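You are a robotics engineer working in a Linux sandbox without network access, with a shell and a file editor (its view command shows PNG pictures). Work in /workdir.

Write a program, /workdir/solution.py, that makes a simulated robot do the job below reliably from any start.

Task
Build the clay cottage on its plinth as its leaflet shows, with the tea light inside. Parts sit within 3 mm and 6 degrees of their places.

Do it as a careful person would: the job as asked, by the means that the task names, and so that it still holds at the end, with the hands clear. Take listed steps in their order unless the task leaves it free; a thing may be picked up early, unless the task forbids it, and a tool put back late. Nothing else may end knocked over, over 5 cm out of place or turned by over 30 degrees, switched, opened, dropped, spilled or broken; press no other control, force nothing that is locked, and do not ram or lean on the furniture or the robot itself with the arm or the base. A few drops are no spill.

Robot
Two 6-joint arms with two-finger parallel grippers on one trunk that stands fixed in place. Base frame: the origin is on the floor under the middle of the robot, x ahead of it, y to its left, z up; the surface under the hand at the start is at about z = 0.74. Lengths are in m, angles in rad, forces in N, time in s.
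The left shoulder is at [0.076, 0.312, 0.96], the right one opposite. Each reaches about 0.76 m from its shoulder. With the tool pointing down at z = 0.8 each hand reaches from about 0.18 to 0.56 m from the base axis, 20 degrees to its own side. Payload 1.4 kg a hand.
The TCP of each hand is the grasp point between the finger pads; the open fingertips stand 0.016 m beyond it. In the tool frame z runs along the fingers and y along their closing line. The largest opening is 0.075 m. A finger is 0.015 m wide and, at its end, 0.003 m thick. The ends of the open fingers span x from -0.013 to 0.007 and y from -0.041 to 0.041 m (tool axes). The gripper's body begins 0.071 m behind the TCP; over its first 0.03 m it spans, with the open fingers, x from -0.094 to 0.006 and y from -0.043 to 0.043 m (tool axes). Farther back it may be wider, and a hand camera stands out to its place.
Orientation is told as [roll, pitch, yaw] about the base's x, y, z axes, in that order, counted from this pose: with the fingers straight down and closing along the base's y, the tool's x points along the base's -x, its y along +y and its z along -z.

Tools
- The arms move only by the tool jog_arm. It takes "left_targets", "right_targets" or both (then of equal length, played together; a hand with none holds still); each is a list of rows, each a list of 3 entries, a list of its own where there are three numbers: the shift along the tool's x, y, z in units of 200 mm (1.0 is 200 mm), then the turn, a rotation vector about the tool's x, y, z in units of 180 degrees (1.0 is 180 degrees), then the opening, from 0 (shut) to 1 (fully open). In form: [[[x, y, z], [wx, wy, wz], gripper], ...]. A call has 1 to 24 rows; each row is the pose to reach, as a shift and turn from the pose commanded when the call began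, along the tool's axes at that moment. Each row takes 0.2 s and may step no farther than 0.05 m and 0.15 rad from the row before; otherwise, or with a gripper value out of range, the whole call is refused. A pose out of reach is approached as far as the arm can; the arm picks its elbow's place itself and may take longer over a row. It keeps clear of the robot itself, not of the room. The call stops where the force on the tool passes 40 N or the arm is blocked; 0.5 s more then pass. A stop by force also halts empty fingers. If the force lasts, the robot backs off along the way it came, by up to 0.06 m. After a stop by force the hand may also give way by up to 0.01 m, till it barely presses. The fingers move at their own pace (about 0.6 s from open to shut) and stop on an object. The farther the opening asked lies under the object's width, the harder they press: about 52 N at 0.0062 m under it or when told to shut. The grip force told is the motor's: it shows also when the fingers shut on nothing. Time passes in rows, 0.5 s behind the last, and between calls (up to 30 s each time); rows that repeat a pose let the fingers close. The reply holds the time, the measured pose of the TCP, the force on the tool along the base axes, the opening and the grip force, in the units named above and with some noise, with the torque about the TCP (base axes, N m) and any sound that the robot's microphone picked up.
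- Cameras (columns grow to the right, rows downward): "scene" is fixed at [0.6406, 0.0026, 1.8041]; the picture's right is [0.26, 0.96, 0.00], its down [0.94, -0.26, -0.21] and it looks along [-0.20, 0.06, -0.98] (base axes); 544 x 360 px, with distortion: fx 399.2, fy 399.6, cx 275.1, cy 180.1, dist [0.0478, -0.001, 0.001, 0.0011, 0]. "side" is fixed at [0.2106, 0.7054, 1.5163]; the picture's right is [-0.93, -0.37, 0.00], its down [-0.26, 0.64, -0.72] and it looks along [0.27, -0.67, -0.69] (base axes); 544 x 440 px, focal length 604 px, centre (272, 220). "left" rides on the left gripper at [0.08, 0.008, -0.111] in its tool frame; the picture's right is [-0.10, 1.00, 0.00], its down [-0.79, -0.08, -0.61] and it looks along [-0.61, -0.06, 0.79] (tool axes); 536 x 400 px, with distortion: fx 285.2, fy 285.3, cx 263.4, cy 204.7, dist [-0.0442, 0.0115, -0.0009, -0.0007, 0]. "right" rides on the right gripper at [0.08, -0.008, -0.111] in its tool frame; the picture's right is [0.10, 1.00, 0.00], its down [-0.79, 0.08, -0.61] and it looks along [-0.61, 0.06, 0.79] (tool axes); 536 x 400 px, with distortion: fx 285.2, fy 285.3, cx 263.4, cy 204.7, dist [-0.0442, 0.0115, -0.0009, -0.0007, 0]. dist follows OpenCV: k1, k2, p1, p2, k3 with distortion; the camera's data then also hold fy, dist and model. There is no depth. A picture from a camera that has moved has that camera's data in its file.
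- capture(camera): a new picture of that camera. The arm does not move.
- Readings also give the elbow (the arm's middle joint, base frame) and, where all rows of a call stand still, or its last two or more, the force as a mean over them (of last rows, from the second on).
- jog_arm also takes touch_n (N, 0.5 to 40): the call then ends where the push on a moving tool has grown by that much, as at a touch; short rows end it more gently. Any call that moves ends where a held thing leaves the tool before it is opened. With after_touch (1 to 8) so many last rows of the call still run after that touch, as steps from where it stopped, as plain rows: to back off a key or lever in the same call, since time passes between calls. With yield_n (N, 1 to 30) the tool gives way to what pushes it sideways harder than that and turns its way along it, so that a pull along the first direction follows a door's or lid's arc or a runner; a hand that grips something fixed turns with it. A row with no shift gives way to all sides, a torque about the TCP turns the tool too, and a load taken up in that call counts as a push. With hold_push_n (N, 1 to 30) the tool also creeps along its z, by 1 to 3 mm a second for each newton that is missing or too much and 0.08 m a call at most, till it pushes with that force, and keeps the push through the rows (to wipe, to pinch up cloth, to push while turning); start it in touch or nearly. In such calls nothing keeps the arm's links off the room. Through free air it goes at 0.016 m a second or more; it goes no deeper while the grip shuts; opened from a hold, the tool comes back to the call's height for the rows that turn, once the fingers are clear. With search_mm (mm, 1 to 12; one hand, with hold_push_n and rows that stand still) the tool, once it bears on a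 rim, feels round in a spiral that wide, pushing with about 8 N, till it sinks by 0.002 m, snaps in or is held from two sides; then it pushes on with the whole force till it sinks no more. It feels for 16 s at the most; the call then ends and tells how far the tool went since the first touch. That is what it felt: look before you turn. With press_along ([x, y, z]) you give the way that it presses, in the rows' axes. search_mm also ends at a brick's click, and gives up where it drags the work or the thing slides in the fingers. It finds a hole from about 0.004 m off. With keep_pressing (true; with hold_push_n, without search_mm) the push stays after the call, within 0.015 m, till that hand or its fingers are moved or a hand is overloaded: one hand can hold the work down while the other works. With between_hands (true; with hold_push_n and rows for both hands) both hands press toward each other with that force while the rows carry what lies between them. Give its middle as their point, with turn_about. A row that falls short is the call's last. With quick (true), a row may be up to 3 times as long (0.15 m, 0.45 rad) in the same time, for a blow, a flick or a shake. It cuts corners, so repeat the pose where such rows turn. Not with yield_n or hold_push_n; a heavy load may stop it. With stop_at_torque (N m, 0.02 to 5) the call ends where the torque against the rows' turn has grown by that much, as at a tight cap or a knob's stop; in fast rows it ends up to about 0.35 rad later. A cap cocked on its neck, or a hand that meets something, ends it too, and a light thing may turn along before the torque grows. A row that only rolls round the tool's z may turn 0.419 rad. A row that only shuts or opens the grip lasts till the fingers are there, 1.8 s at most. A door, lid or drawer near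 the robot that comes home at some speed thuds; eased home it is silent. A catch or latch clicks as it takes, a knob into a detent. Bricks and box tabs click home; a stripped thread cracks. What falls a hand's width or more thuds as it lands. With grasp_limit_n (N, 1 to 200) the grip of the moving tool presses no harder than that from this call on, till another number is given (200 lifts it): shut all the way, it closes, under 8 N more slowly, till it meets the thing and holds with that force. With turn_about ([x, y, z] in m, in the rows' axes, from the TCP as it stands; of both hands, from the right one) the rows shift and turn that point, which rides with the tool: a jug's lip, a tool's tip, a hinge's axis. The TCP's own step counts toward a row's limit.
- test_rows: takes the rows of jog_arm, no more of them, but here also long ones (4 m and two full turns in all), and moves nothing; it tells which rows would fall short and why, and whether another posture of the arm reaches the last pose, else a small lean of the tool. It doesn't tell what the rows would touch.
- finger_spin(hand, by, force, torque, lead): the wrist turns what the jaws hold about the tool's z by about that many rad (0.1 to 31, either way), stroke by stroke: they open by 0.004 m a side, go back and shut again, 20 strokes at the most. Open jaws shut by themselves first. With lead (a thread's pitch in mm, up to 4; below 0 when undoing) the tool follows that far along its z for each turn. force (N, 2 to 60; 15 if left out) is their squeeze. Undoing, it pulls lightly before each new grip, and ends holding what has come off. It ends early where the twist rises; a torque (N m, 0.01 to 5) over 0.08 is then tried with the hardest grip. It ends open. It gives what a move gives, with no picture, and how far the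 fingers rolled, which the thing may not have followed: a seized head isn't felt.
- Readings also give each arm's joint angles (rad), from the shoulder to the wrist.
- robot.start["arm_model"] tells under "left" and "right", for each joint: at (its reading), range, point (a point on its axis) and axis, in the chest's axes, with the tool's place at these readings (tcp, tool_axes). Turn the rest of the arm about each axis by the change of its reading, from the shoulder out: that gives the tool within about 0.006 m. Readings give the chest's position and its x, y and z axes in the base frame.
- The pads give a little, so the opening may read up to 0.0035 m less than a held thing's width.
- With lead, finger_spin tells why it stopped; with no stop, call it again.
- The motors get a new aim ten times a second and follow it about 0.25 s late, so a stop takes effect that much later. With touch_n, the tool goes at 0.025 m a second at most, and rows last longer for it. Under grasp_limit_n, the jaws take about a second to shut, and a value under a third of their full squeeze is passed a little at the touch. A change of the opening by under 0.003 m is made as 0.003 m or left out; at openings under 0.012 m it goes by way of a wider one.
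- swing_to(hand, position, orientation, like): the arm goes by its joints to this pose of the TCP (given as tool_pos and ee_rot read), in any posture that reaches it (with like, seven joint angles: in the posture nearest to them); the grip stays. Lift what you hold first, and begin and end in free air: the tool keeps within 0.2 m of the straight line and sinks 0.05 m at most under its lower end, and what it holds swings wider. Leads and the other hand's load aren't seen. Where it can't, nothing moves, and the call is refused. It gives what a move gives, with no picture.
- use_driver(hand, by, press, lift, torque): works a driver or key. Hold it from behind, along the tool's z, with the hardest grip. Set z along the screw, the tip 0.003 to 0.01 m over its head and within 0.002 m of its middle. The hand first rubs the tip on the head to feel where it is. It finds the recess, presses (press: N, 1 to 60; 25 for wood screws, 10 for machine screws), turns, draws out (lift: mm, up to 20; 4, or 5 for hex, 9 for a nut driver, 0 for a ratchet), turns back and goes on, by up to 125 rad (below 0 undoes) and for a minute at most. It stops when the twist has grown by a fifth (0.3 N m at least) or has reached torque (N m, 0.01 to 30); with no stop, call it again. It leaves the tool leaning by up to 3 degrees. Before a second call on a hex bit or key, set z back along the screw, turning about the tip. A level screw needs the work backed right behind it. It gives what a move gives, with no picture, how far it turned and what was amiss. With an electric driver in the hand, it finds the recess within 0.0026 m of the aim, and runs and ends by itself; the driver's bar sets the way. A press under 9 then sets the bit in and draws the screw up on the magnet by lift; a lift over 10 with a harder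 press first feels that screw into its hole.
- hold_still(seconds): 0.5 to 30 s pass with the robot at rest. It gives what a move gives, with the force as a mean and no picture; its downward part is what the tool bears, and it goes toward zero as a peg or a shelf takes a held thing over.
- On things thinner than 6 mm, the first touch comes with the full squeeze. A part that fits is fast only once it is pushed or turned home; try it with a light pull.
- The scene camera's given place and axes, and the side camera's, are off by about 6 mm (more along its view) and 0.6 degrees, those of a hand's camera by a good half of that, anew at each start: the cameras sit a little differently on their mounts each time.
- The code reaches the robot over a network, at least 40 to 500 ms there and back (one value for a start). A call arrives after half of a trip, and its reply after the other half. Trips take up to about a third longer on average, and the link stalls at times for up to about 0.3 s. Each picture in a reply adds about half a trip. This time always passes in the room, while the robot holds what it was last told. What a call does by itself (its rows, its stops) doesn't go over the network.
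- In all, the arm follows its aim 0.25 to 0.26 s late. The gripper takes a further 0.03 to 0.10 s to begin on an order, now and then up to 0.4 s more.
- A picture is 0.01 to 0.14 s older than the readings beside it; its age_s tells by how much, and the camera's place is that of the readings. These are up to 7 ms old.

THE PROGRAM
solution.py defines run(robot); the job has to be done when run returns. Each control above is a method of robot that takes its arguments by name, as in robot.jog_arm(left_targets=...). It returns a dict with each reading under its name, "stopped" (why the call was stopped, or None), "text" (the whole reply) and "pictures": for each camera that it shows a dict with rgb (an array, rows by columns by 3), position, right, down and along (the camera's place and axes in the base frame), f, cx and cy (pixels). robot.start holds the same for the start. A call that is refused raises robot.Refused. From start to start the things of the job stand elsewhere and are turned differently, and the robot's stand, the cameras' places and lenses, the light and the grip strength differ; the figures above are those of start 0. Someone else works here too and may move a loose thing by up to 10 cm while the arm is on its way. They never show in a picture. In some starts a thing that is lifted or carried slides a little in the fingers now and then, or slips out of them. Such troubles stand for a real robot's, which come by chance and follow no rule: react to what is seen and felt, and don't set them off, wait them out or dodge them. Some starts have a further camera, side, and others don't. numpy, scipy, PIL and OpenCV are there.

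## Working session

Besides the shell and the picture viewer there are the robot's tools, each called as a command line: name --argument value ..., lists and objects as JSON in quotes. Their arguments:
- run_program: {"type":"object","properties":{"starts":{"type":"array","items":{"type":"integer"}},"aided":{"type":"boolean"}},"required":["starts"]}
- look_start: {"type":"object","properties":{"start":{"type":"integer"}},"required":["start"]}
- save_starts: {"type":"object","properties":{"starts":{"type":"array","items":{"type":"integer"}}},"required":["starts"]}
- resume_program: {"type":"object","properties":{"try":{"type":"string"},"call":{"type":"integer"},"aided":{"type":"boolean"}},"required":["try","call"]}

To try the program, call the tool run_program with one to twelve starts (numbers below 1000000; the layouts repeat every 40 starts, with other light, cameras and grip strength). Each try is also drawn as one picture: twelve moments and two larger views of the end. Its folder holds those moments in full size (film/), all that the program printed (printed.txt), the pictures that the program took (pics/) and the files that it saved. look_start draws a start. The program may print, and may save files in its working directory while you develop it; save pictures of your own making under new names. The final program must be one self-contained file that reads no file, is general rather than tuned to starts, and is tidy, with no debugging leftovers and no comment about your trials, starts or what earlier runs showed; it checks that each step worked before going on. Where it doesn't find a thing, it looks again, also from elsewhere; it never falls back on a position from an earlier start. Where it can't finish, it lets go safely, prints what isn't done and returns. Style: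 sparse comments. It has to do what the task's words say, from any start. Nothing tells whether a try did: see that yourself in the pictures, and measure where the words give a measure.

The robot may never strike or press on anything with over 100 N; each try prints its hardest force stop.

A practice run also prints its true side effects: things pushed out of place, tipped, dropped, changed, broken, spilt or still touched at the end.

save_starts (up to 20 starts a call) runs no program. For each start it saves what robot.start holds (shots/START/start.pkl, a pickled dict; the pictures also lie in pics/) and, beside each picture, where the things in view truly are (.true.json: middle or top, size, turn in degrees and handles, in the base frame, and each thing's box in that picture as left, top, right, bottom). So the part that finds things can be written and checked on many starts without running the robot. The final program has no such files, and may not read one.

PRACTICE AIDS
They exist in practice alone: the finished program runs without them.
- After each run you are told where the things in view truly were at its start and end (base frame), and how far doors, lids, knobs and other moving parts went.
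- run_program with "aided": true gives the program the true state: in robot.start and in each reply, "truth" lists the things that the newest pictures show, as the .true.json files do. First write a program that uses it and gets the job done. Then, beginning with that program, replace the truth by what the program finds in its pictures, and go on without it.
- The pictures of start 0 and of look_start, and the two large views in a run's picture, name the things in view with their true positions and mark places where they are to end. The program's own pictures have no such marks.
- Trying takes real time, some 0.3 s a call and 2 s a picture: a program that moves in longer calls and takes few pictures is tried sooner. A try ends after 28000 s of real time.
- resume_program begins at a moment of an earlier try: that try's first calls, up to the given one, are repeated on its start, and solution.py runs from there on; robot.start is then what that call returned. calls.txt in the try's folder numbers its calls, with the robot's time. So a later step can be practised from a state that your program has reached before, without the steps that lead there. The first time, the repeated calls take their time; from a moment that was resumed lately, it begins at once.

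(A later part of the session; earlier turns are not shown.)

```bash
cd /workdir && cat src/h_plan.py && cat src/f_scene.py
```

```text
# ---------------------------------------------------------------- choosing grasps and viewpoints

# Per kind, in millimetres and degrees: the point between the pads, the closing line's heading,
# the width there, how far the TCP stays behind that point, and a cost for the less sure holds.
GABLE_PINCHES = [(0, 0, 68, 0, 8, 0, 0), (16, 0, 57, 0, 8, 0, 0.3), (-16, 0, 57, 0, 8, 0, 0.3)]
PINCHES = {
    'plinth': [(x, y, -3.5, yaw + flip, width, 11.5, cost) for flip in (0, 180)
               for x, y, yaw, width, cost in [(0, 12, 0, 56.4, 0), (0, 12, 90, 59.2, 0), (0, 58.5, 0, 19, 0.5), (54, -55, 0, 26.1, 0.7)]],
    'tea light': [(0, 0, 12, 0, 38, 10, 0), (0, 0, 14, 0, 38, 11, 0.2)],
    'doorway gable': GABLE_PINCHES,
    'window gable': GABLE_PINCHES,
    'wall': [(x, 0, z, 0, 8, 0, abs(x) / 60 + (z - 45) / 40) for x in (0, -12, 12) for z in (45, 52)],
    'fence': [(x, 0, 30, 0, 7, 1, abs(x) / 50) for x in (0, -11, 11)],
    'door': [(0, 0, 38, 0, 7, 0, 0), (5, 0, 37, 0, 7, 3, 0.4), (-5, 0, 37, 0, 7, 3, 0.4)],
    'roof': [(2, 0, z, yaw, 20, 10.5, cost) for yaw in (0, 180) for z, cost in [(15, 0), (17, 0.5)]] + [
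        (0, y, z, yaw, 48.4, 11.5, 0.5 + z / 8 + abs(y) / 60) for yaw in (90, 270) for y in (0, -34, 34) for z in (6, 7.5)],
    'ridge': [(0, y, 16.5, 90, 22, 9, abs(y) / 50) for y in (0, -20, 20)],
    'chimney': [(0, 0, 24, 0, 18.5, 8, 0)],
    'poplar': [(0, 0, 38, 0, 24.5, 6, 0)],
    'round tree': [(0, 0, 26, 0, 32, 7, 0)],
}
# Where a part may catch on its way down: the height over its place, how far it is tipped lengthwise and
# crosswise so that one corner goes in first, and how far it is then swept both ways. Millimetres and degrees.
Gate = collections.namedtuple('Gate', 'height tip lean along across', defaults=(0, 0, 0, 0))
GATES = {
    'tea light': [Gate(5, 4, 0, 3.5, 0)],
    'doorway gable': [Gate(8, 2, 4, 3.5, 3.5)],
    'window gable': [Gate(8, 2, 4, 3.5, 3.5)],
    'wall': [Gate(65, 8, 0, 1.2, 0), Gate(8, 0, 4, 0, 3.5)],
    'fence': [Gate(8, 2.5, 4, 3.5, 3.5)],
    'door': [Gate(8, 5, 4, 3, 3.5)],
    'roof': [Gate(0, along=2.5)],
    'ridge': [Gate(9)],
    'chimney': [Gate(8)],
    'poplar': [Gate(10)],
    'round tree': [Gate(10)],
}
TAKE_GAP, LEAVE_GAP = 0.013, 0.008
AWKWARD, HOPELESS = 4.0, 6.5
Plan = collections.namedtuple('Plan', 'cost hand width take base leave')


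def stroke_of(kind):
    return max(STROKE, (GATES[kind][0].height + 14) * MM)


def way_in(kind, gate, a, b):
    """Poses relative to a part's place that lead it through a gate, with the corner on the sides a and b ahead."""
    u, v = -2.5 * (gate.along > 0), -2.5 * (gate.across > 0)
    if gate.tip or gate.lean:
        way = [(u, v, 3, 1), (u, v, -5, 1), (u, gate.across, -6, 1), (gate.along, gate.across / 3, -8, 1), (gate.along / 2, 0, -14, 0.7), (0, 0, -20, 0)]
    else:
        way = [(u, v, 3, 0), (u, v, -20, 0), (gate.along, 0, -20, 0)]
    verts = MODELS[kind].verts
    corner = pose(verts[verts[:, 2] < 1e-6].max(0) * (a, b, 0))
    return [spot(a * u, b * v, max(gate.height + z, -4)) @ corner @ pose(R=turn(np.array([-b * gate.lean, a * gate.tip, 0]) * tilt * DEG)) @ inv(corner)
            for u, v, z, tilt in way]


def symmetry(kind):
    return np.array([spot(0, 0, 0, yaw) for yaw in range(0, 360, 20 if kind in ROUND else 360 if kind in ('roof', 'plinth') else 180)])


@functools.lru_cache(maxsize=None)
def grasps(kind):
    """Tool poses in the part's frame, with their widths and costs."""
    itself = Crowd([] if kind == 'plinth' else [Block(MODELS[kind], np.eye(4))], -1)
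    found = [(spot(x, y, z, yaw) @ tool_pose((0, 0, 0), pitch=pitch * DEG) @ spot(0, 0, -depth), width * MM, cost)
             for x, y, z, yaw, width, depth, cost in PINCHES[kind] for pitch in np.linspace(-60, 60, 17)]
    return tuple(map(np.array, zip(*[(G, width, cost) for G, width, cost in found if itself.room(hand_shape(G, width + 0.004)) > 0])))


def strain(hand, tools, stroke):
    """What it costs an arm to hold tool poses and to rise from them."""
    room = np.minimum(hand.tool.solve(tools)[1], hand.tool.solve(raised(tools, stroke))[1] + 0.04)
    lean = ((np.arcsin(-tools[..., 2, 0].clip(-1, 1)) - 10 * DEG) / (50 * DEG)) ** 2 + tools[..., 2, 1] ** 2
    return np.where(room > 0.07, lean + 1.5 * (1 - room / 0.3).clip(0) ** 2, np.inf)


class Stand:
    """A part at one pose, with each grasp in each of the part's symmetric turns."""

    def __init__(self, hands, kind, T, bodies, gap, stroke=STROKE, holds=None):
        self.G, self.widths, self.base_costs = holds or grasps(kind)
        self.hands, self.turns, self.T, self.gap, self.stroke = hands, symmetry(kind), T, gap, stroke
        self.tools = T @ self.turns @ self.G[:, None]
        flat = [body for body in bodies if body.model.mats[0] in (LAWN, WOOD)]
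        self.flat, self.tall = Crowd(flat), Crowd([body for body in bodies if body not in flat], 0)
        self.closeness = np.full(self.tools.shape[:2], np.nan)

    def costs(self, move=np.eye(4)):
        """Per arm, grasp and turn, with the part and its surroundings moved as given."""
        strains = np.array([strain(hand, move @ self.tools, self.stroke) for hand in self.hands])
        for g, k in np.argwhere(np.isfinite(strains).any(0) & np.isnan(self.closeness)):
            low, high, top = (hand_shape(raised(self.tools[g, k], h), self.widths[g] + self.gap) for h in (0, 0.02, 0.04))
            room = self.tall.room(low + high + top[:1]) if self.flat.room(low) > 0.0004 else 0
            self.closeness[g, k] = 2 * np.exp(-room / 0.003) + 0.4 * np.exp(-room / 0.015) if room > 0.0012 else np.inf
        return strains + np.nan_to_num(self.closeness, nan=np.inf, posinf=np.inf)


def best_plan(world, takes, target, base, noise=0.0):
    """The cheapest grasp, given what each costs where the part is, that also suits a target on a base."""
    leaves = target.costs()
    total = takes.min(2) + leaves.min(2) + target.base_costs + world.rng.uniform(0, noise, takes.shape[:2])
    h, g = np.unravel_index(total.argmin(), total.shape)
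    here, there = target.turns[takes[h, g].argmin()], target.turns[leaves[h, g].argmin()]
    return Plan(total[h, g], world.hands[h], target.widths[g], here @ target.G[g], base, inv(base.T) @ target.T @ there @ inv(here))


def finished_before(kind):
    """The kinds and places of the parts that may be on the plinth when one of this kind comes."""
    kinds = [dict.fromkeys(name.rstrip(' 12') for name in step) for step in STEPS]
    last = next(k for k, step in enumerate(kinds) if kind in step)
    return [(other, place) for step in kinds[:last + 1] for other in step for place in PLACES[other]]


def viewpoint(world, hands, points, distance, steepness, ignore=(), busy=(), across=np.zeros(3), towards=np.zeros(3)):
    """A hand, and a pose from which its camera sees the points from about that far and that steeply."""
    rng, n, target = world.rng, 4000, points.mean(0)
    options = []
    for hand in hands:
        T = np.tile(np.eye(4), (n, 1, 1))
        T[:, :3, :3] = Rotation.from_euler('xyz', rng.uniform((-25, -45, -180), (25, 20, 180), (n, 3)), degrees=True).as_matrix() @ DOWN
        seen = rng.uniform((-0.5, -0.55, 1), (0.5, -0.15, 1), (n, 3))
        seen *= (rng.uniform(0.85, 1.6, n) * distance / norm(seen))[:, None]
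        T[:, :3, 3] = target - np.einsum('nij,nj->ni', T[:, :3, :3], app(hand.camera.local, seen))
        T[0], seen[0] = hand.T, app(inv(hand.camera.T), target)
        eyes = (T @ hand.camera.local)[:, :3, 3]
        rays = (target - eyes) / norm(seen)[:, None]
        q, room = hand.tool.solve(T)
        cost = ((np.arcsin(-rays[:, 2]) - steepness) / (20 * DEG)) ** 2 + 2 * np.abs(np.log(norm(seen) / distance)) + 1.5 * np.abs(rays @ across)
        cost += 2 * (norm(towards) - rays @ towards) + 0.1 * norm(q - hand.tool.q) + 0.5 * np.abs(seen[:, 0] / seen[:, 2]) - 0.4 * (np.arange(n) == 0)
        usable = (room > 0.12) & (T[:, 2, 3] > CRUISE + 0.02) & (np.abs(seen[:, 0]) < 0.55 * seen[:, 2]) & (np.abs(seen[:, 1] / seen[:, 2] + 0.35) < 0.25)
        options += [(cost[k], hand, T[k], q[k], eyes[k]) for k in np.flatnonzero(usable)]
    crowd, screens = world.crowd(extra=keep_out(busy)), world.crowd(ignore, busy)
    best = np.inf, None, None
    for cost, hand, T, q, eye in sorted(options, key=cheapness):
        if cost > best[0]:
            break
        lines = points + np.linspace(0.04, 0.85, 45)[:, None, None] * (eye - points)
        cost += 4 * np.mean(screens.distances(lines.reshape(-1, 3)).reshape(45, -1).min(0) < 0)
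        if cost < best[0]:
            gripper, wrist, _, *limbs = arm_shape(hand.s, q, FULL_OPENING)
            if crowd.room([gripper, wrist, *limbs]) > 0.028:
                best = cost, hand, T
    return best[1:]


# ---------------------------------------------------------------- the table

STILL, NUDGED, SHOVED = spread(0.03, 0.03), spread(2, 2.5), spread(7, 9)
ON_BOARD, ON_PLINTH = spread((0.8, 0.5, 0.3), (1, 0.4, 0.7)), spread((0.35, 0.35, 0.2), (0.6, 0.3, 0.5))
IN_FINGERS = spread((0.12, 0.05, 0.12), (0.08, 0.15, 0.08))
PUSHED, SLIPPED = spread((2, 0.3, 2), (0.7, 3, 0.7)), spread((7, 0.5, 7), (1, 12, 1))


def camera_pose(picture):
    u, _, v = np.linalg.svd(np.c_[picture['right'], picture['down'], picture['along']])
    return pose(picture['position'], u @ v)


class World:
    """The things on the table, the hands and the cameras."""

    def __init__(self, robot):
        self.robot, self.filter = robot, Filter()
        self.rng = np.random.default_rng(0)
        self.things = {name: Frame(self.filter, name, MODELS[name.rstrip(' 12')]) for name in ['plinth', *STORE, *PARTS]}
        self.plinth = self.things['plinth']
        for board, slots in STORE.items():
            for name, local in slots.items():
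                self[name].put(self[board], local, ON_BOARD)
        self.hands = [Hand(self, side) for side in SIGN]
        self.overhead = Frame(self.filter, 'scene')
        self.overhead.put(None, camera_pose(robot.start['pictures']['scene']), spread((4, 4, 8), 0.45))
        self.top, self.leaflets, self.clutter = None, [], []

    def __getitem__(self, name):
        return self.things[name]

    def other(self, hand):
        return self.hands[hand is self.hands[0]]

    def bodies(self):
        return [body for body in (*self.things.values(), *self.leaflets, *self.clutter, Block(STAND, np.eye(4))) if body.known]

    def crowd(self, ignore=(), extra=()):
        return Crowd([body for body in (*self.bodies(), *extra) if body not in ignore])

    def view(self, hand=None):
        camera = hand.camera if hand else self.overhead
        picture = self.robot.capture(camera=camera.name)['pictures'][camera.name]
        screens = [Block(STAND, np.eye(4))]
        for h in self.hands:
            if h is hand:
                h.tool.read(solve_joints(h.s, camera_pose(picture) @ inv(camera_mount(h.s))))
            screens += [h.body] if h is hand else h.shape()
        return View(camera, picture, [*self.things.values(), *self.leaflets], screens)

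    def socket(self, part):
        """The pose that the nearest place on its board or on the plinth gives a part."""
        places = PLACES[part.kind] if part.parent is self.plinth else [STORE[part.parent.name][part.name]]
        gaps = [inv(part.local) @ place @ S for place in places for S in symmetry(part.kind)]
        gap = min(gaps, key=lambda gap: norm(log(gap) * (1, 1, 1, 0.03, 0.03, 0.03)))
        return part.local @ gap @ pose(R=rz(-heading(gap) * (part.kind in ROUND)))

    def strays(self, thing):
        """The ways in which a thing may have moved, from the likeliest on, each with the proof that it needs."""
        def loosen(sd):
            return functools.partial(thing.loosen, sd)

        def lean(angle):
            tilt = spot(0, 0, 4) @ pose(R=rx(angle * DEG)) @ spot(0, 0, -4)
            return functools.partial(thing.put, thing.parent, self.socket(thing) @ tilt, ON_PLINTH if thing.parent is self.plinth else ON_BOARD)

        if isinstance(thing.parent, Tool):
            return [(0.7, loosen(PUSHED)), (1.2, loosen(SLIPPED))]
        if thing.parent is None:
            upright = np.abs(thing.T[2, :3])
            return [(proof, loosen(sd * np.r_[1.1 - upright, 0.05 + upright / 2])) for proof, sd in [(0.5, NUDGED), (1, SHOVED)]]
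        most = 5.7 if thing.parent is self.plinth else 8.5
        leans = [(0.7, lean(angle)) for angle in (-most, most) if thing.kind in PLATES]
        free = [(1.2, loosen(NUDGED)), (2, loosen(SHOVED))] if thing.parent is self.plinth else []
        return [(0.2, lean(0)), *leans, *free]

    def look(self, hand=None, focus=()):
        """Takes a picture and fits all that should show in it. Only what is held or in focus may have moved."""
        view, things = self.view(hand), [thing for thing in self.things.values() if thing.known]
        held = [h.held for h in self.hands if h.held]
        for thing in things:
            thing.loosen(IN_FINGERS if thing in held else STILL)
        suspects = [([thing for thing in things if thing not in held], [(1, hand.tool.loosen)])] if hand else []
        for thing in filter({*focus, *held}.__contains__, things):
            suspects.append(([thing] + [part for part in things if part.parent is thing], self.strays(thing)))
        view.explain(things, suspects)
        return view

    def floor(self, point):
        """The height of whatever a loose part would lie on there."""
        for thing in self.things.values():
            if thing.known and thing.name not in PARTS and np.all(np.abs(app(inv(thing.T), point)[:2]) < thing.model.verts.max(0)[:2]):
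                return thing.T[2, 3]
        return TABLE

    def unseen(self, view, see_through=()):
        """The pixels that lie off the table, or are taken by what is known."""
        view.refresh()
        taken = np.isin(view.item, [k for k, body in enumerate(view.shown) if body not in see_through])
        return (cv2.dilate(np.uint8(taken), np.ones((5, 5))) > 0) | (cv2.dilate(np.uint8(view.over(self.top)), np.ones((7, 7))) == 0)

    def survey(self):
        """Learns from above where the table ends and what stands on it, the large things first."""
        self.leaflets = []
        view = self.view()
        self.top = view.table_top()
        for name in 'plinth', *STORE:
            self.spot(view, self[name])
        self.leaflets = list(view.leaflets(self.unseen(view)))
        view.bodies += self.leaflets
        self.clutter = view.clutter(self.unseen(view), 0.075)
        view.bodies += self.clutter
        for name in 'tea light', 'roof 1', 'roof 2':
            self.spot(view, self[name])
        self.clutter += view.clutter(self.unseen(view), 0.03)
        return view

    def spot(self, view, thing):
        """Searches a picture for a thing that is missing and stands upright on the table."""
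        if thing.known:
            return True
        stored = {self[name]: local for name, local in STORE.get(thing.name, {}).items() if self[name].parent is thing}
        group = [(thing.model, np.eye(4))] + [(part.model, local) for part, local in stored.items()]
        attitudes = [rz(angle * DEG) for angle in np.arange(0, 360, 360 if thing.kind in ROUND else 7.5)]
        score, T = view.search(group, attitudes, self.unseen(view), lambda point: TABLE)
        if score < 0.42:
            return False
        thing.put(None, T, spread((60, 60, 0.7), (0.15, 0.15, 20)))
        thing.seen_at(T, view.camera, spread((4, 4, 30), (10, 10, 4)))
        view.match([thing, *stored])
        return True
```

```bash
cd /workdir && cat exp_ins.py && cat dev_live.py && cat ins.py && ls runs | tail -20
```

```text
def _build(j):
    w=j.world;rng=np.random.default_rng(int(abs(w.robot.start['left_tool_pos'][0]+w.robot.start['right_tool_pos'][1])*1e4))
    j.get_bearings=None
    if j.bring_near(j.plinth): pass
    for name in ('wall 1','doorway gable','wall 2')[::1 if rng.random()<0.5 else -1][:2]:
        part=w[name];plan=j.direct_plan(part)
        if plan.cost>5: say('SKIP',name,plan.cost);continue
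        j.station(part,plan);j.pick(part,plan);j.focus,j.plan=part,plan
        hand=plan.hand;gable='gable' in name;L=0.038 if gable else 0.028
        say('EXP',name,'pitch',_pit(plan.base.T@plan.leave@plan.take))
        def goal(o): return plan.base.T@plan.leave@o@inv(part.local)
        def at(u,v,z,tip,lean,a,b):
            c=pose((a*L,b*0.004,0));return goal(spot(a*u,b*v,z)@c@pose(R=turn(np.array([-b*lean,a*tip,0])*DEG))@inv(c))
        def where(a,b):
            E=inv(plan.base.T@plan.leave)@part.T;c=np.array([a*L,b*0.004,0]);return (app(E,c)-c)*1e3*(a,b,1),E[2,3]*1e3
        hand.reach(hand.over(goal(spot(0,0,25)),0.006));j.watch(plan,plan.base)
        hand.lower(goal(spot(0,0,20)));j.watch(plan)
        for k in range(30):
            var=['T','S6','Q','S15','TL','QT'][k%6];a,b=rng.choice([-1,1],2)
            tip=(6 if var[0]!='Q' else 4*(var=='QT')) if gable else 0
            if var=='QT' and not gable: var='S10'
            lean={'S6':6,'S10':10,'S15':15,'TL':6}.get(var,0);u=-3 if tip else 0
            v0={'S6':-2.5,'S10':-2.5,'S15':-3,'TL':-0.7}.get(var,0)
            if hand.tool.solve(at(u,10,8,tip,lean,a,b))[1]<0.03: b=-b
            if hand.tool.solve(at(u,10,8,tip,lean,a,b))[1]<0.03: a=-a
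            try:
                hand.go(at(u,v0,16,tip,lean,a,b),step=0.01,mend=0.5*LEVEL);j.watch(plan);P0=w.plinth.T;L0=part.local
                hand.go(at(u,v0,12,tip,lean,a,b),step=0.008,mend=0.5*LEVEL)
                out=[where(a,b)[0].round(1).tolist()]
                if var[0]=='T':
                    bias=0;push=4*(var=='TL')
                    for n,d in enumerate([0,0.6,-0.6,0,1.2,-1.2,0.3,-0.3]):
                        v=v0+d-bias
                        hand.go(*[at(u,v,13,tip,lean,a,b)]*(2*(n>0)),at(u,v,3,tip,lean,a,b),*[at(u,v+push,1,tip,lean,a,b)]*(push>0),step=0.004,mend=0)
                        c=where(a,b)[0];out.append(c[1:].round(1).tolist());bias+=0.4*(c[1]-v-bias)
                        if c[2]<5.7: break
                elif var[0]=='S':
                    s={'S6':14,'S10':12,'S15':9}[var]
                    hand.go(at(u,v0,3,tip,lean,a,b),at(u,s,1,tip,lean,a,b),step=0.003,mend=0);out.append(where(a,b)[0].round(1).tolist())
                    hand.go(at(u,s/3,0,tip,0,a,b),at(u,0,-1,tip,0,a,b),step=0.005,mend=0);out.append(where(a,b)[0].round(1).tolist())
                else:
                    t0=_T[0];r=hand.robot.jog_arm(**{hand.side+'_targets':[[[0,0,0],[0,0,0],0.0]]*3},hold_push_n=10,search_mm=5,press_along=(-hand.read_pose()[2,:3]).tolist())
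                    hand.note(r);hand.order=hand.read_pose();out.append(where(a,b)[0].round(1).tolist())
                    say('  QTEXT %.0fs'%(_T[0]-t0),[l for l in r['text'].splitlines() if not l.startswith(('left','right','chest','t:'))])
                ok=where(a,b)[0][2]<5.7;fin=None
                if ok and tip and where(a,b)[1]>2.5:
                    hand.go(at(u,0,4,tip,0,a,b),at(3,0,4,tip,0,a,b),at(2.5,0,0,tip/2,0,a,b),at(0,0,-4,0,0,a,b),step=0.003,mend=0);fin=round(where(a,b)[1],1)
                part.loosen(PUSHED/2);w.look(hand,[w.plinth])
                say('RES',name[:4],var,ok,'fin',fin,'z %.1f'%where(a,b)[1],out,'slip',mmdeg(L0@inv(part.local)),'pl %.1f'%(norm((w.plinth.T-P0)[:2,3])*1e3))
                hand.go(raised(hand.T,0.014),step=0.006,mend=0)
            except Trouble as t:
                say('RES trouble',var,t)
                if not hand.held: return
                hand.go(raised(hand.T,0.02),step=0.006,mend=0)
        hand.go(raised(hand.T,0.03),mend=0)
        j.carry(part,j.relay_plan(part))
Job.build=_build
Job.finish=lambda j:None


import pickle,time,traceback
np.set_printoptions(precision=1,suppress=True,linewidth=250)
_F=[None];_S=[];_N=[3];_T=[0];_TR=[None];_J=[None]
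def say(*a):
    if _F[0] is None: _F[0]=open('log.txt','w')
    print('%4.0f'%_T[0],*a,file=_F[0],flush=True)
def mmdeg(T): return '[%s]'%' '.join('%.1f'%v for v in log(T)*[1e3,1e3,1e3,57.3,57.3,57.3])
SHORT={'slotted board':'SB','peg board':'PB','plinth':'PL','tea light':'tea','doorway gable':'gD','window gable':'gW','wall 1':'w1','wall 2':'w2','roof 1':'r1','roof 2':'r2','round tree':'rnd','chimney':'chi','poplar':'pop','fence':'fen','ridge':'rid'}
def sn(b): return SHORT.get(b.name,b.name)
def near_place(w,p):
    pl=[w.plinth.T@a@S for a in PLACES[p.kind] for S in symmetry(p.kind)]
    E=min((inv(T)@p.T for T in pl),key=lambda E:norm(log(E)*[30,30,10,1,1,1]))
    return E
class _R:
    def __init__(s,r): s.r=r;s.start=r.start;s.Refused=r.Refused
    def capture(s,**k):
        r=s.r.capture(**k);_N[0]+=1;_TR[0]=r.get('truth');return r
    def __getattr__(s,n):
        def f(**k):
            try: r=getattr(s.r,n)(**k)
            except s.Refused as e: say('REFUSED',str(e)[:200]);raise
            _T[0]=r.get('t',_T[0]);s.last=r
            if r.get('stopped') or any(x in r['text'] for x in('reach','left the','slip','sound','heard','thud','click','crack')): say('TEXT',r.get('stopped'),[l for l in r['text'].splitlines() if not l.startswith(('left_','right_','chest','t:'))])
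            return r
        return f
def _state(w):
    nm=lambda o:None if o is None else o.name if isinstance(o,Frame) else 'tool%d'%o.s
    return dict(P=np.float32(w.filter.P),frames={o.name+str(k):(nm(o.parent),o.local) for k,o in enumerate(w.filter.owners) if isinstance(o,Frame)},
      tools=[{k:v for k,v in vars(h.tool).items() if k!='filter'} for h in w.hands],hands=[(h.opening,nm(h.held),getattr(h.camera,'cloth',None)) for h in w.hands],top=w.top)
_look=World.look
def look(w,hand=None,focus=()):
    st=_state(w);t0=time.process_time();before={b:(b.parent,b.local) for b in w.things.values() if b.known};v=_look(w,hand,focus)
    _S.append(dict(n=_N[0],side=hand.side if hand else 'scene',before=st,after={k:x for k,x in _state(w).items() if k!='P'},truth=_TR[0],focus=[getattr(b,'name',None) for b in focus]))
    j=_J[0];focus=[b for b in v.found if b is j.focus or b is j.focus.parent or b is w.plinth or (not v.found[b].good and v.found[b].edges>=100)]
    out=['%s:%d/%.2f/%.2f'%(sn(b),v.found[b].edges,v.found[b].fit,v.found[b].fill) for b in focus]
    for b,(par,loc) in before.items():
        d=log(inv(loc)@b.local)
        if norm(d[:3])>0.0015 or norm(d[3:])>0.035: out.append('MOVED %s%s'%(sn(b),mmdeg(inv(loc)@b.local)))
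    p=j.focus;e=''
    if p.known and p.name in PARTS and w.plinth.known and norm(near_place(w,p)[:3,3])<0.1: e='at'+mmdeg(near_place(w,p))
    elif p.known and j.plan and not j.plan.hand.held and hand is j.plan.hand: e='to'+mmdeg(inv(p.T@j.plan.take)@hand.T)
    f='lag%s'%(difference(hand.read_pose(),hand.order)[:3]*1e3) if j.plan and hand is j.plan.hand else ''
    say('  #%d'%_N[0],hand.side[0].upper() if hand else 'S',e,f,*out)
    return v
World.look=look
def _wrap(name,before=None,after=None):
    g=getattr(Job,name)
    def h(j,*a,**k):
        if before: before(j,*a)
        try: r=g(j,*a,**k)
        except Trouble as t:
            if not hasattr(t,'said'): t.said=1;say('TROUBLE in',name,t)
            raise
        if after: after(j,r,*a)
        return r
    setattr(Job,name,h)
def _pit(T): return round(np.arcsin(-T[2,0])*57.3)
def _grasp(j,p,plan,*a):
    j.focus,j.plan=p,plan;say('GRASP',p.name,plan.hand.side,'cost %.1f pitch %d'%(plan.cost,_pit(p.T@plan.take)),(p.T[:3,3]*1e3).round(),'take',(plan.take[:3,3]*1e3).round())
def _loc(j,t): j.focus,j.plan=t,None;say('LOCATE',t.name,t.known)
_wrap('grasp',_grasp,lambda j,r,p,plan,*a:say('  gripped %.1f of %.1f'%(plan.hand.opening*1e3,plan.width*1e3)))
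_wrap('locate',_loc,lambda j,r,t:say('  found',t.name,(t.T[:3,3]*1e3).round(),round(heading(t.T)*57.3)))
_wrap('place',lambda j,p,plan:(setattr(j,'focus',p),setattr(j,'plan',plan),say('PLACE',p.name,'in hand',mmdeg(plan.take@p.local),'pitch',_pit(plan.base.T@plan.leave@plan.take))),lambda j,r,p,plan:say('DONE',p.name,mmdeg(near_place(j.world,p)),j.seated(p)))
_wrap('slide',lambda j,t,by:say('SLIDE',t.name,(t.T[:2,3]*1e3).round(),round(heading(t.T)*57.3),'by',(by[:2]*1e3).round(),round(by[5]*57.3)))
_wrap('fetch',lambda j,p:(setattr(j,'focus',p),say('FETCH',p.name,(p.T[:3,3]*1e3).round())))
_wrap('station',lambda j,p,plan:(setattr(j,'focus',p),setattr(j,'plan',None)))
_wrap('relay_plan',lambda j,p,*a:say('RELAY',p.name))
_wrap('release',lambda j,*a:say('  release'))
_wrap('insert',lambda j,p,plan,g:(say('INSERT',p.name,g.height),setattr(j,'n0',_N[0])),lambda j,r,p,plan,g:say('IN',sn(p),g.height,(_N[0]-j.n0)//4))
_wrap('straighten',lambda j,p,n:(setattr(j,'focus',p),setattr(j,'plan',None),say('STRAIGHTEN',p.name,mmdeg(near_place(j.world,p)))),lambda j,r,p,n:say('  straightened',r,mmdeg(near_place(j.world,p))))
_wrap('review',lambda j:(setattr(j,'plan',None),say('REVIEW')),lambda j,r:[say('  final',p.name,mmdeg(near_place(j.world,p))) for p in j.parts if p.known])
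_wrap('advance');_wrap('recover')
_init=Job.__init__
def init(j,robot): _init(j,robot);_J[0]=j;j.focus,j.plan=j.plinth,None
Job.__init__=init
_run=run
def run(robot):
    t0=time.time()
    try: _run(_R(robot))
    except Exception: say(traceback.format_exc());print(traceback.format_exc()[-300:])
    j=_J[0];say('END real %.0f cpu %.0f'%(time.time()-t0,time.process_time()),[p.name for p in j.parts if not j.seated(p)])
    pickle.dump(_S,open('log.pkl','wb'))
import sys,re,glob
# per insertion: hover -> after push (second camera's estimate)
for d in sorted(glob.glob('/workdir/runs/%s*'%sys.argv[1])):
    cur=None
    for l in open(d+'/log.txt'):
        w=l.split()
        if len(w)<2: continue
        if w[1]=='PLACE': pitch=w[-1]
        if w[1]=='INSERT': cur=[];name=' '.join(w[2:])
        elif cur is not None and 'at[' in l: cur.append([float(x) for x in re.search(r'at\[([^\]]*)',l).group(1).split()])
        elif cur is not None and w[1] in('IN','TROUBLE'):
            if re.search(sys.argv[2],name):
                n=int(sys.argv[3]) if len(sys.argv)>3 else 9
                print(d.split('start')[-1],name,'p',pitch,w[1],' | '.join('%.1f %.1f %.0f y%.1f > %.1f %.1f %.1f'%(*a[:3],a[5],*b[:3]) for a,b in list(zip(cur[1::4],cur[3::4]))[:n]))
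            cur=None
013_start4
014_start0
014_start2
014_start4
015_start0
015_start1
015_start10
015_start11
015_start28
015_start3
015_start39
015_start5
015_start6
015_start7
015_start8
015_start9
016_start1
016_start38
016_start4
016_start6
```

```bash
cd /workdir && ls runs/016_start4 && head -c 3000 runs/016_start4/calls.txt && grep -n "RES\|EXP\|TEXT" runs/016_start4/log.txt | cut -c1-260 | head -70
```

```text
calls.txt
film
film.png
log.pkl
log.txt
pics
printed.txt
solution.py
1 2.2 s jog_arm
2 7.8 s jog_arm
3 9.0 s jog_arm
4 9.1 s capture
5 20.3 s jog_arm
6 20.4 s capture
7 26.4 s jog_arm
8 27.9 s jog_arm
9 28.1 s capture
10 34.3 s jog_arm
11 36.2 s jog_arm
12 36.4 s capture
13 42.3 s jog_arm
14 44.0 s jog_arm
15 49.6 s jog_arm
16 51.7 s jog_arm
17 51.8 s capture
18 57.9 s jog_arm
19 58.1 s capture
20 64.2 s jog_arm
21 64.3 s capture
22 70.3 s jog_arm
23 74.2 s jog_arm
24 78.6 s jog_arm
25 78.8 s capture
26 85.5 s jog_arm
27 88.6 s jog_arm
28 88.8 s capture
29 94.7 s jog_arm
30 98.8 s jog_arm
31 98.9 s capture
32 103.7 s jog_arm
33 103.9 s capture
34 110.0 s jog_arm
35 112.7 s jog_arm
36 112.9 s capture
37 125.2 s jog_arm
38 125.5 s capture
39 131.5 s jog_arm
40 133.0 s jog_arm
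41 133.2 s capture
42 134.3 s jog_arm
43 135.2 s jog_arm
44 135.4 s capture
45 136.7 s jog_arm
46 136.8 s capture
47 138.4 s jog_arm
48 138.6 s capture
49 139.7 s jog_arm
50 139.8 s capture
51 141.1 s jog_arm
52 142.6 s jog_arm
53 144.1 s jog_arm
54 144.2 s capture
55 148.1 s jog_arm
56 148.4 s capture
57 148.8 s capture
58 150.1 s jog_arm
59 151.2 s jog_arm
60 152.3 s jog_arm
61 153.4 s jog_arm
62 153.6 s capture
63 154.0 s capture
64 155.1 s jog_arm
65 155.3 s capture
66 155.7 s capture
67 156.7 s jog_arm
68 158.0 s jog_arm
69 158.2 s capture
70 159.7 s jog_arm
71 161.0 s jog_arm
72 161.2 s capture
73 161.5 s capture
74 162.6 s jog_arm
75 165.3 s jog_arm
76 167.2 s jog_arm
77 167.4 s capture
78 169.0 s jog_arm
79 169.9 s jog_arm
80 170.1 s capture
81 170.5 s capture
82 171.5 s jog_arm
83 189.6 s jog_arm
84 189.8 s capture
85 191.4 s jog_arm
86 193.1 s jog_arm
87 193.3 s capture
88 193.7 s capture
89 194.8 s jog_arm
90 197.3 s jog_arm
91 200.4 s jog_arm
92 200.6 s capture
93 202.4 s jog_arm
94 203.7 s jog_arm
95 203.9 s capture
96 204.5 s capture
97 205.7 s jog_arm
98 207.4 s jog_arm
99 210.1 s jog_arm
100 212.8 s jog_arm
101 215.4 s jog_arm
102 218.2 s jog_arm
103 221.0 s jog_arm
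104 223.7 s jog_arm
105 226.3 s jog_arm
106 226.6 s capture
107 228.3 s jog_arm
108 230.0 s jog_arm
109 230.2 s capture
110 230.5 s capture
111 231.7 s jog_arm
112 234.2 s jog_arm
113 236.7 s jog_arm
114 236.8 s capture
115 238.8 s jog_arm
116 239.6 s jog_arm
117 239.9 s capture
118 240.3 s capture
119 241.4 s jog_arm
120 242.7 s jog_arm
121 244.8 s jog_arm
122 246.9 s jog_arm
123 249.0 s jog_arm
124 251.1 s jog_arm
125 253.2 s jog_arm
126 255.3 s jog_arm
127 257.4 s jog_arm
128 257.5 s capture
129 259.4 s jog_arm
130 260.7 s jog_arm
131 260.8 s capture
132 261.5 s capture
133 262.6 s jog_arm
134 265.3 s jog_arm
135 267.2 s jog_arm
136 267.4 s capture
137 269.3 s jog_arm
138 270.2 s jog_arm
139 270.4 s capture
140 270.8 s capture
141 271.9 s jog_arm
142 288.8 s jog_arm
143 288.9 s capture
144 290.6 s jog_arm
145 292.5 s jog_arm
146 292.6 s capture
147 293.3 s capture
148 294.5 s jog_arm
149 297.0 s jog_arm
150 300.1 s jog_arm
151 300.2 s capture
152 302.1 s jog_arm
153 303.4 s jog_arm
154 303.5 s capture
155 304.2 s capture
156 305.3 s jog_arm
157 307.0 s jog_arm
15831: 144 EXP wall 2 pitch 8
39: 158 RES wall T True fin None z 4.1 [[1.1, 0.6, 13.2], [0.3, 5.0]] slip [0.3 -0.1 -0.7 0.1 -0.1 0.3] pl 0.1
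43: 167 RES wall S6 True fin None z -1.2 [[-0.3, -2.5, 12.0], [1.7, 1.5, 2.3], [2.7, 1.2, -0.7]] slip [0.3 -0.1 -0.7 0.3 0.0 0.3] pl 0.1
46: 190   QTEXT 18s ['the left tool went since the first touch: [0.0008, -0.0007, -0.0001]']
48: 190 RES wall Q False fin None z 6.6 [[-1.4, -0.8, 10.0], [0.2, -5.2, 5.8]] slip [0.3 0.0 -0.6 -0.1 -0.1 0.1] pl 0.1
52: 200 RES wall S15 False fin None z 6.8 [[-1.4, -5.0, 5.5], [-2.9, -3.1, 4.8], [-3.5, -2.8, 6.2]] slip [0.3 0.0 -0.7 -0.0 -0.1 0.1] pl 0.1
56: 226 RES wall TL False fin None z 7.2 [[-4.2, 3.4, 7.5], [3.9, 7.1], [4.4, 6.4], [4.2, 6.4], [3.7, 6.3], [4.6, 7.3], [3.7, 6.8], [2.7, 6.5], [2.7, 6.4]] slip [0.6 0.0 -1.4 -0.1 -0.8 0.2] pl 0.1
60: 237 RES wall S10 False fin None z 6.8 [[-2.2, -3.3, 5.7], [-2.5, -2.2, 4.9], [-2.0, -2.8, 6.4]] slip [0.4 0.1 -0.8 0.0 -0.1 0.1] pl 0.0
64: 257 RES wall T False fin None z 6.9 [[-3.0, -3.3, 7.3], [-2.8, 6.1], [-2.9, 6.9], [-2.7, 6.9], [-3.2, 6.2], [-3.3, 6.3], [-2.6, 5.8], [-2.5, 6.3], [-2.4, 6.1]] slip [0.4 0.1 -0.8 0.0 -0.3 0.0] pl 0.1
68: 267 RES wall S6 False fin None z 6.9 [[-1.8, 2.5, 7.4], [-0.4, 4.0, 6.4], [-1.3, 3.1, 6.3]] slip [0.4 0.0 -0.7 0.0 -0.2 0.0] pl 0.0
71: 289   QTEXT 17s ['the left tool went since the first touch: [0.001, -0.0018, 0.0]']
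73: 289 RES wall Q False fin None z 7.0 [[-0.5, -2.3, 7.3], [-1.0, -2.9, 7.6]] slip [0.5 0.0 -1.1 -0.0 -0.3 0.0] pl 0.0
77: 300 RES wall S15 False fin None z 6.8 [[-1.7, 2.3, 6.3], [-1.0, 3.4, 6.3], [0.2, 3.8, 6.2]] slip [0.3 0.1 -0.6 0.1 -0.2 0.0] pl 0.0
81: 326 RES wall TL False fin None z 6.9 [[0.8, 2.3, 7.0], [2.6, 6.7], [3.5, 6.9], [3.4, 6.8], [2.8, 6.4], [3.4, 6.4], [3.6, 6.4], [2.9, 6.0], [3.0, 6.4]] slip [0.3 0.1 -0.4 0.0 -0.1 0.0] pl 0.0
85: 336 RES wall S10 False fin None z 6.8 [[-0.1, -3.5, 6.3], [-1.4, -1.9, 5.0], [-1.6, -2.6, 6.6]] slip [0.4 0.0 -0.8 -0.0 -0.0 0.1] pl 0.0
89: 357 RES wall T False fin None z 6.9 [[1.7, -2.5, 7.6], [-3.6, 7.6], [-3.0, 7.6], [-2.4, 7.2], [-3.1, 7.5], [-2.9, 7.2], [-3.6, 7.2], [-3.0, 6.9], [-2.6, 6.9]] slip [0.3 0.0 -0.8 -0.1 -0.3 0.1] pl 0.0
93: 366 RES wall S6 False fin None z 6.9 [[1.4, -3.1, 7.1], [3.2, -2.7, 7.6], [2.3, -1.7, 6.8]] slip [0.3 0.0 -0.8 0.0 -0.1 0.1] pl 0.0
96: 387 TEXT stopped in row 3 (left hand): it sank and bears again, or is held from two sides; the commanded pose is now the measured one ["left joints allow a turn about the tool's z of: [2.793, -1.222]", 'the left tool went since the first touch: [-0.001, 0.
97: 387   QTEXT 16s ['the left tool went since the first touch: [-0.001, 0.0026, -0.0074]', 'stopped in row 3 (left hand): it sank and bears again, or is held from two sides; the commanded pose is now the measured one']
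99: 387 RES wall Q True fin None z -0.4 [[2.5, -2.6, 8.2], [0.4, -3.0, 1.7]] slip [0.4 0.1 -0.7 0.1 -0.1 -0.1] pl 0.0
103: 398 RES wall S15 True fin None z -0.8 [[-1.5, -0.8, 8.9], [-3.4, -2.0, 5.2], [-4.7, 0.5, -0.3]] slip [0.0 -0.2 -0.3 0.5 -0.3 0.3] pl 0.0
107: 404 RES wall TL True fin None z 0.3 [[-1.0, 0.1, 9.2], [-0.7, 1.7]] slip [0.3 -0.1 -0.6 0.4 -0.1 0.4] pl 0.0
111: 415 RES wall S10 True fin None z -1.2 [[1.0, -1.8, 11.2], [0.2, 0.9, 1.4], [-0.6, 1.0, -0.4]] slip [0.4 -0.1 -0.5 0.3 0.1 0.3] pl 0.0
115: 423 RES wall T True fin None z 5.4 [[0.1, -1.0, 9.8], [0.8, 6.4], [0.8, 5.6]] slip [0.3 0.0 -0.6 -0.2 -0.2 -0.0] pl 0.0
119: 432 RES wall S6 True fin None z -0.8 [[0.8, -1.8, 7.6], [3.9, 0.8, 6.2], [4.3, -0.3, 0.4]] slip [0.0 -0.1 -0.3 0.5 -0.3 0.3] pl 0.0
122: 455   QTEXT 18s ['the left tool went since the first touch: [0.0, 0.0012, 0.0001]']
124: 455 RES wall Q True fin None z -0.9 [[-0.5, -0.8, 8.1], [-2.3, 0.3, -1.5]] slip [0.3 -0.1 -0.6 0.4 -0.2 0.2] pl 0.0
128: 467 RES wall S15 True fin None z -1.0 [[2.2, -1.7, -0.9], [2.3, -0.9, -2.1], [2.1, 0.1, -0.7]] slip [-0.0 -0.1 -0.0 -0.0 -0.2 0.3] pl 0.0
132: 474 RES wall TL True fin None z -1.1 [[-2.2, -0.4, -1.6], [-0.9, -2.1]] slip [0.0 -0.0 -0.1 -0.1 -0.0 0.3] pl 0.0
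136: 483 RES wall S10 True fin None z -1.2 [[-1.4, -1.7, -1.1], [-2.4, 0.0, -2.3], [-2.2, 1.0, -1.8]] slip [0.1 -0.1 -0.2 0.2 -0.1 0.2] pl 0.0
140: 489 RES wall T True fin None z -1.2 [[-2.2, 0.7, -0.7], [0.5, -1.5]] slip [0.3 -0.0 -0.4 -0.1 0.0 0.0] pl 0.0
144: 498 RES wall S6 True fin None z -0.9 [[-2.1, -1.0, -1.5], [-1.9, 0.4, -2.0], [-0.3, 1.3, -1.4]] slip [-0.1 -0.0 0.0 0.0 -0.2 0.2] pl 0.0
147: 520   QTEXT 17s ['the left tool went since the first touch: [0.0007, -0.0015, -0.0003]']
149: 520 RES wall Q True fin None z -1.1 [[-1.4, -0.5, -1.0], [-1.9, -0.8, -2.1]] slip [0.2 -0.0 -0.3 0.1 0.0 0.1] pl 0.0
153: 530 RES wall S15 True fin None z -1.2 [[-2.1, -1.6, -1.3], [-2.2, -0.6, -1.7], [-0.4, 1.8, -1.3]] slip [0.0 0.0 -0.1 -0.1 -0.1 0.1] pl 0.0
157: 538 RES wall TL True fin None z -0.7 [[-1.8, -0.8, -0.7], [-0.2, -1.8]] slip [0.2 -0.0 -0.3 0.0 0.1 0.2] pl 0.0
161: 548 RES wall S10 True fin None z -1.2 [[2.4, -1.7, -0.7], [2.0, -0.4, -1.3], [-0.0, 1.8, -1.4]] slip [-0.1 0.0 -0.0 0.1 -0.2 0.1] pl 0.0
191: 611 EXP doorway gable pitch 8
199: 629 RES door T True fin 1.6 z -0.5 [[-2.8, -1.0, 10.1], [0.6, 2.2]] slip [0.5 -0.0 -1.2 -0.2 1.0 0.2] pl 0.1
203: 638 RES door S6 False fin None z 10.7 [[-4.4, -1.4, 9.5], [-4.7, -2.6, 7.3], [-3.4, -2.6, 7.6]] slip [0.2 0.0 -0.7 0.1 -0.1 -0.0] pl 0.0
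206: 662   QTEXT 19s ['the left tool went since the first touch: [0.0007, -0.0005, 0.0002]']
208: 662 RES door Q True fin None z -0.9 [[-0.8, 1.2, 11.6], [-1.2, 0.8, -0.2]] slip [0.3 -0.0 -0.7 -0.2 0.8 0.1] pl 0.0
212: 674 RES door S15 True fin None z 1.3 [[-2.1, -2.4, -1.0], [-3.9, -1.5, -1.9], [-4.2, 0.4, -2.0]] slip [0.4 0.0 -0.4 -0.0 -0.3 0.1] pl 0.1
216: 680 RES door TL True fin None z 2.0 [[-2.4, -0.0, -0.1], [-0.7, -1.5]] slip [0.5 0.1 -1.3 0.1 0.8 0.1] pl 0.0
219: 702   QTEXT 17s ['the left tool went since the first touch: [0.0021, -0.001, -0.0008]']
221: 702 RES door QT True fin None z 0.4 [[-1.6, 0.3, -0.1], [-2.0, -0.2, -1.2]] slip [0.4 0.0 -1.1 0.0 0.8 0.4] pl 0.0
225: 708 RES door T True fin None z 1.9 [[-1.4, 0.5, -0.5], [0.9, -0.9]] slip [0.5 0.0 -1.3 0.2 0.8 0.2] pl 0.0
229: 721 RES door S6 True fin -1.0 z -1.0 [[-1.9, -0.8, -0.9], [-3.0, -0.8, -0.8], [-3.6, -0.8, -0.8]] slip [0.4 0.1 -0.7 -0.2 0.7 0.1] pl 0.0
232: 743   QTEXT 17s ['the left tool went since the first touch: [0.002, 0.0002, 0.0]']
234: 743 RES door Q True fin None z -0.8 [[2.1, -0.4, -0.2], [2.1, -1.0, -0.2]] slip [0.3 0.0 -0.6 -0.1 0.6 0.2] pl 0.1
238: 757 RES door S15 True fin -0.3 z -0.5 [[0.5, -2.9, 0.4], [0.6, -3.1, -0.4], [1.0, -1.1, -0.7]] slip [0.1 -0.0 -0.6 0.1 1.1 0.1] pl 0.1
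242: 769 RES door TL True fin -0.6 z -0.9 [[0.7, -0.8, -0.4], [-1.9, -0.1]] slip [0.3 0.1 -0.6 0.0 0.8 0.1] pl 0.1
245: 791   QTEXT 17s ['the left tool went since the first touch: [0.002, 0.0008, -0.0006]']
247: 791 RES door QT True fin None z 0.3 [[0.6, -1.0, -0.2], [1.9, -1.4, -0.3]] slip [0.3 0.0 -0.7 -0.1 0.6 0.2] pl 0.1
251: 800 RES door T True fin 0.2 z -0.7 [[-0.9, -0.7, 0.1], [-1.1, -0.3]] slip [0.5 0.0 -1.4 -0.1 0.8 0.3] pl 0.1
255: 813 RES door S6 True fin -0.2 z -0.6 [[0.1, -1.0, -0.5], [-0.0, -1.6, -0.5], [0.9, -2.2, -0.0]] slip [0.3 0.1 -0.8 -0.1 0.7 0.0] pl 0.2
258: 835   QTEXT 17s ['the left tool went since the first touch: [0.0022, 0.0002, -0.0001]']
260: 835 RES door Q True fin None z -0.8 [[-1.2, 1.1, 0.4], [-1.0, 1.9, -0.3]] slip [0.3 0.1 -0.7 -0.0 0.6 0.1] pl 0.2
264: 850 RES door S15 True fin 0.2 z -0.5 [[-0.2, -2.8, -0.5], [-0.9, -3.6, -1.1], [0.1, -1.8, -1.1]] slip [0.1 -0.1 -0.4 0.3 1.4 0.1] pl 0.4
268: 857 RES door TL True fin None z 1.6 [[0.9, -1.1, -2.5], [-2.0, -1.4]] slip [0.4 0.0 0.0 -0.2 1.1 0.1] pl 0.1
271: 879   QTEXT 17s ['the left tool went since the first touch: [0.0021, 0.0015, 0.0008]']
273: 879 RES door QT True fin None z 0.6 [[0.8, -0.8, -1.4], [0.6, -1.8, -1.5]] slip [-0.2 0.1 -0.7 0.1 2.3 0.4] pl 0.2
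277: 886 RES door T True fin None z 3.1 [[0.7, 0.9, -0.4], [0.7, -1.3]] slip [0.1 -0.0 0.4 -0.2 0.4 0.1] pl 0.1
281: 896 RES door S6 False fin None z 10.3 [[-0.6, 0.4, 6.6], [-1.4, 2.5, 6.6], [2.6, 2.9, 6.2]] slip [0.1 0.1 -0.2 0.2 0.2 -0.1] pl 0.1
284: 904 TEXT stopped in row 3 (left hand): it sank and bears again, or is held from two sides; the commanded pose is now the measured one ["left joints allow a turn about the tool's z of: [0.873, -3.142]", 'the left tool went since the first touch: [-0.0009, 
285: 904   QTEXT 3s ['the left tool went since the first touch: [-0.0009, -0.0002, -0.0065]', 'stopped in row 3 (left hand): it sank and bears again, or is held from two sides; the commanded pose is now the measured one']
287: 904 RES door Q True fin None z -0.3 [[-0.6, -0.3, 6.7], [1.8, 1.2, 2.2]] slip [0.4 0.0 -1.1 -0.0 0.9 0.2] pl 0.0
291: 918 RES door S15 True fin 1.0 z -0.4 [[-4.8, -2.9, 8.7], [-2.5, -4.3, 6.8], [-0.7, 0.8, -0.1]] slip [0.3 -0.0 -0.7 0.3 0.7 0.2] pl 0.0
295: 934 RES door TL True fin 0.9 z -0.5 [[-2.8, -2.2, 9.6], [-2.0, 7.0], [-1.5, 6.7], [0.4, 2.0]] slip [0.3 0.0 -0.8 0.2 0.6 0.1] pl 0.0
298: 957   QTEXT 17s ['the left tool went since the first touch: [0.0027, -0.001, -0.0007]']
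```

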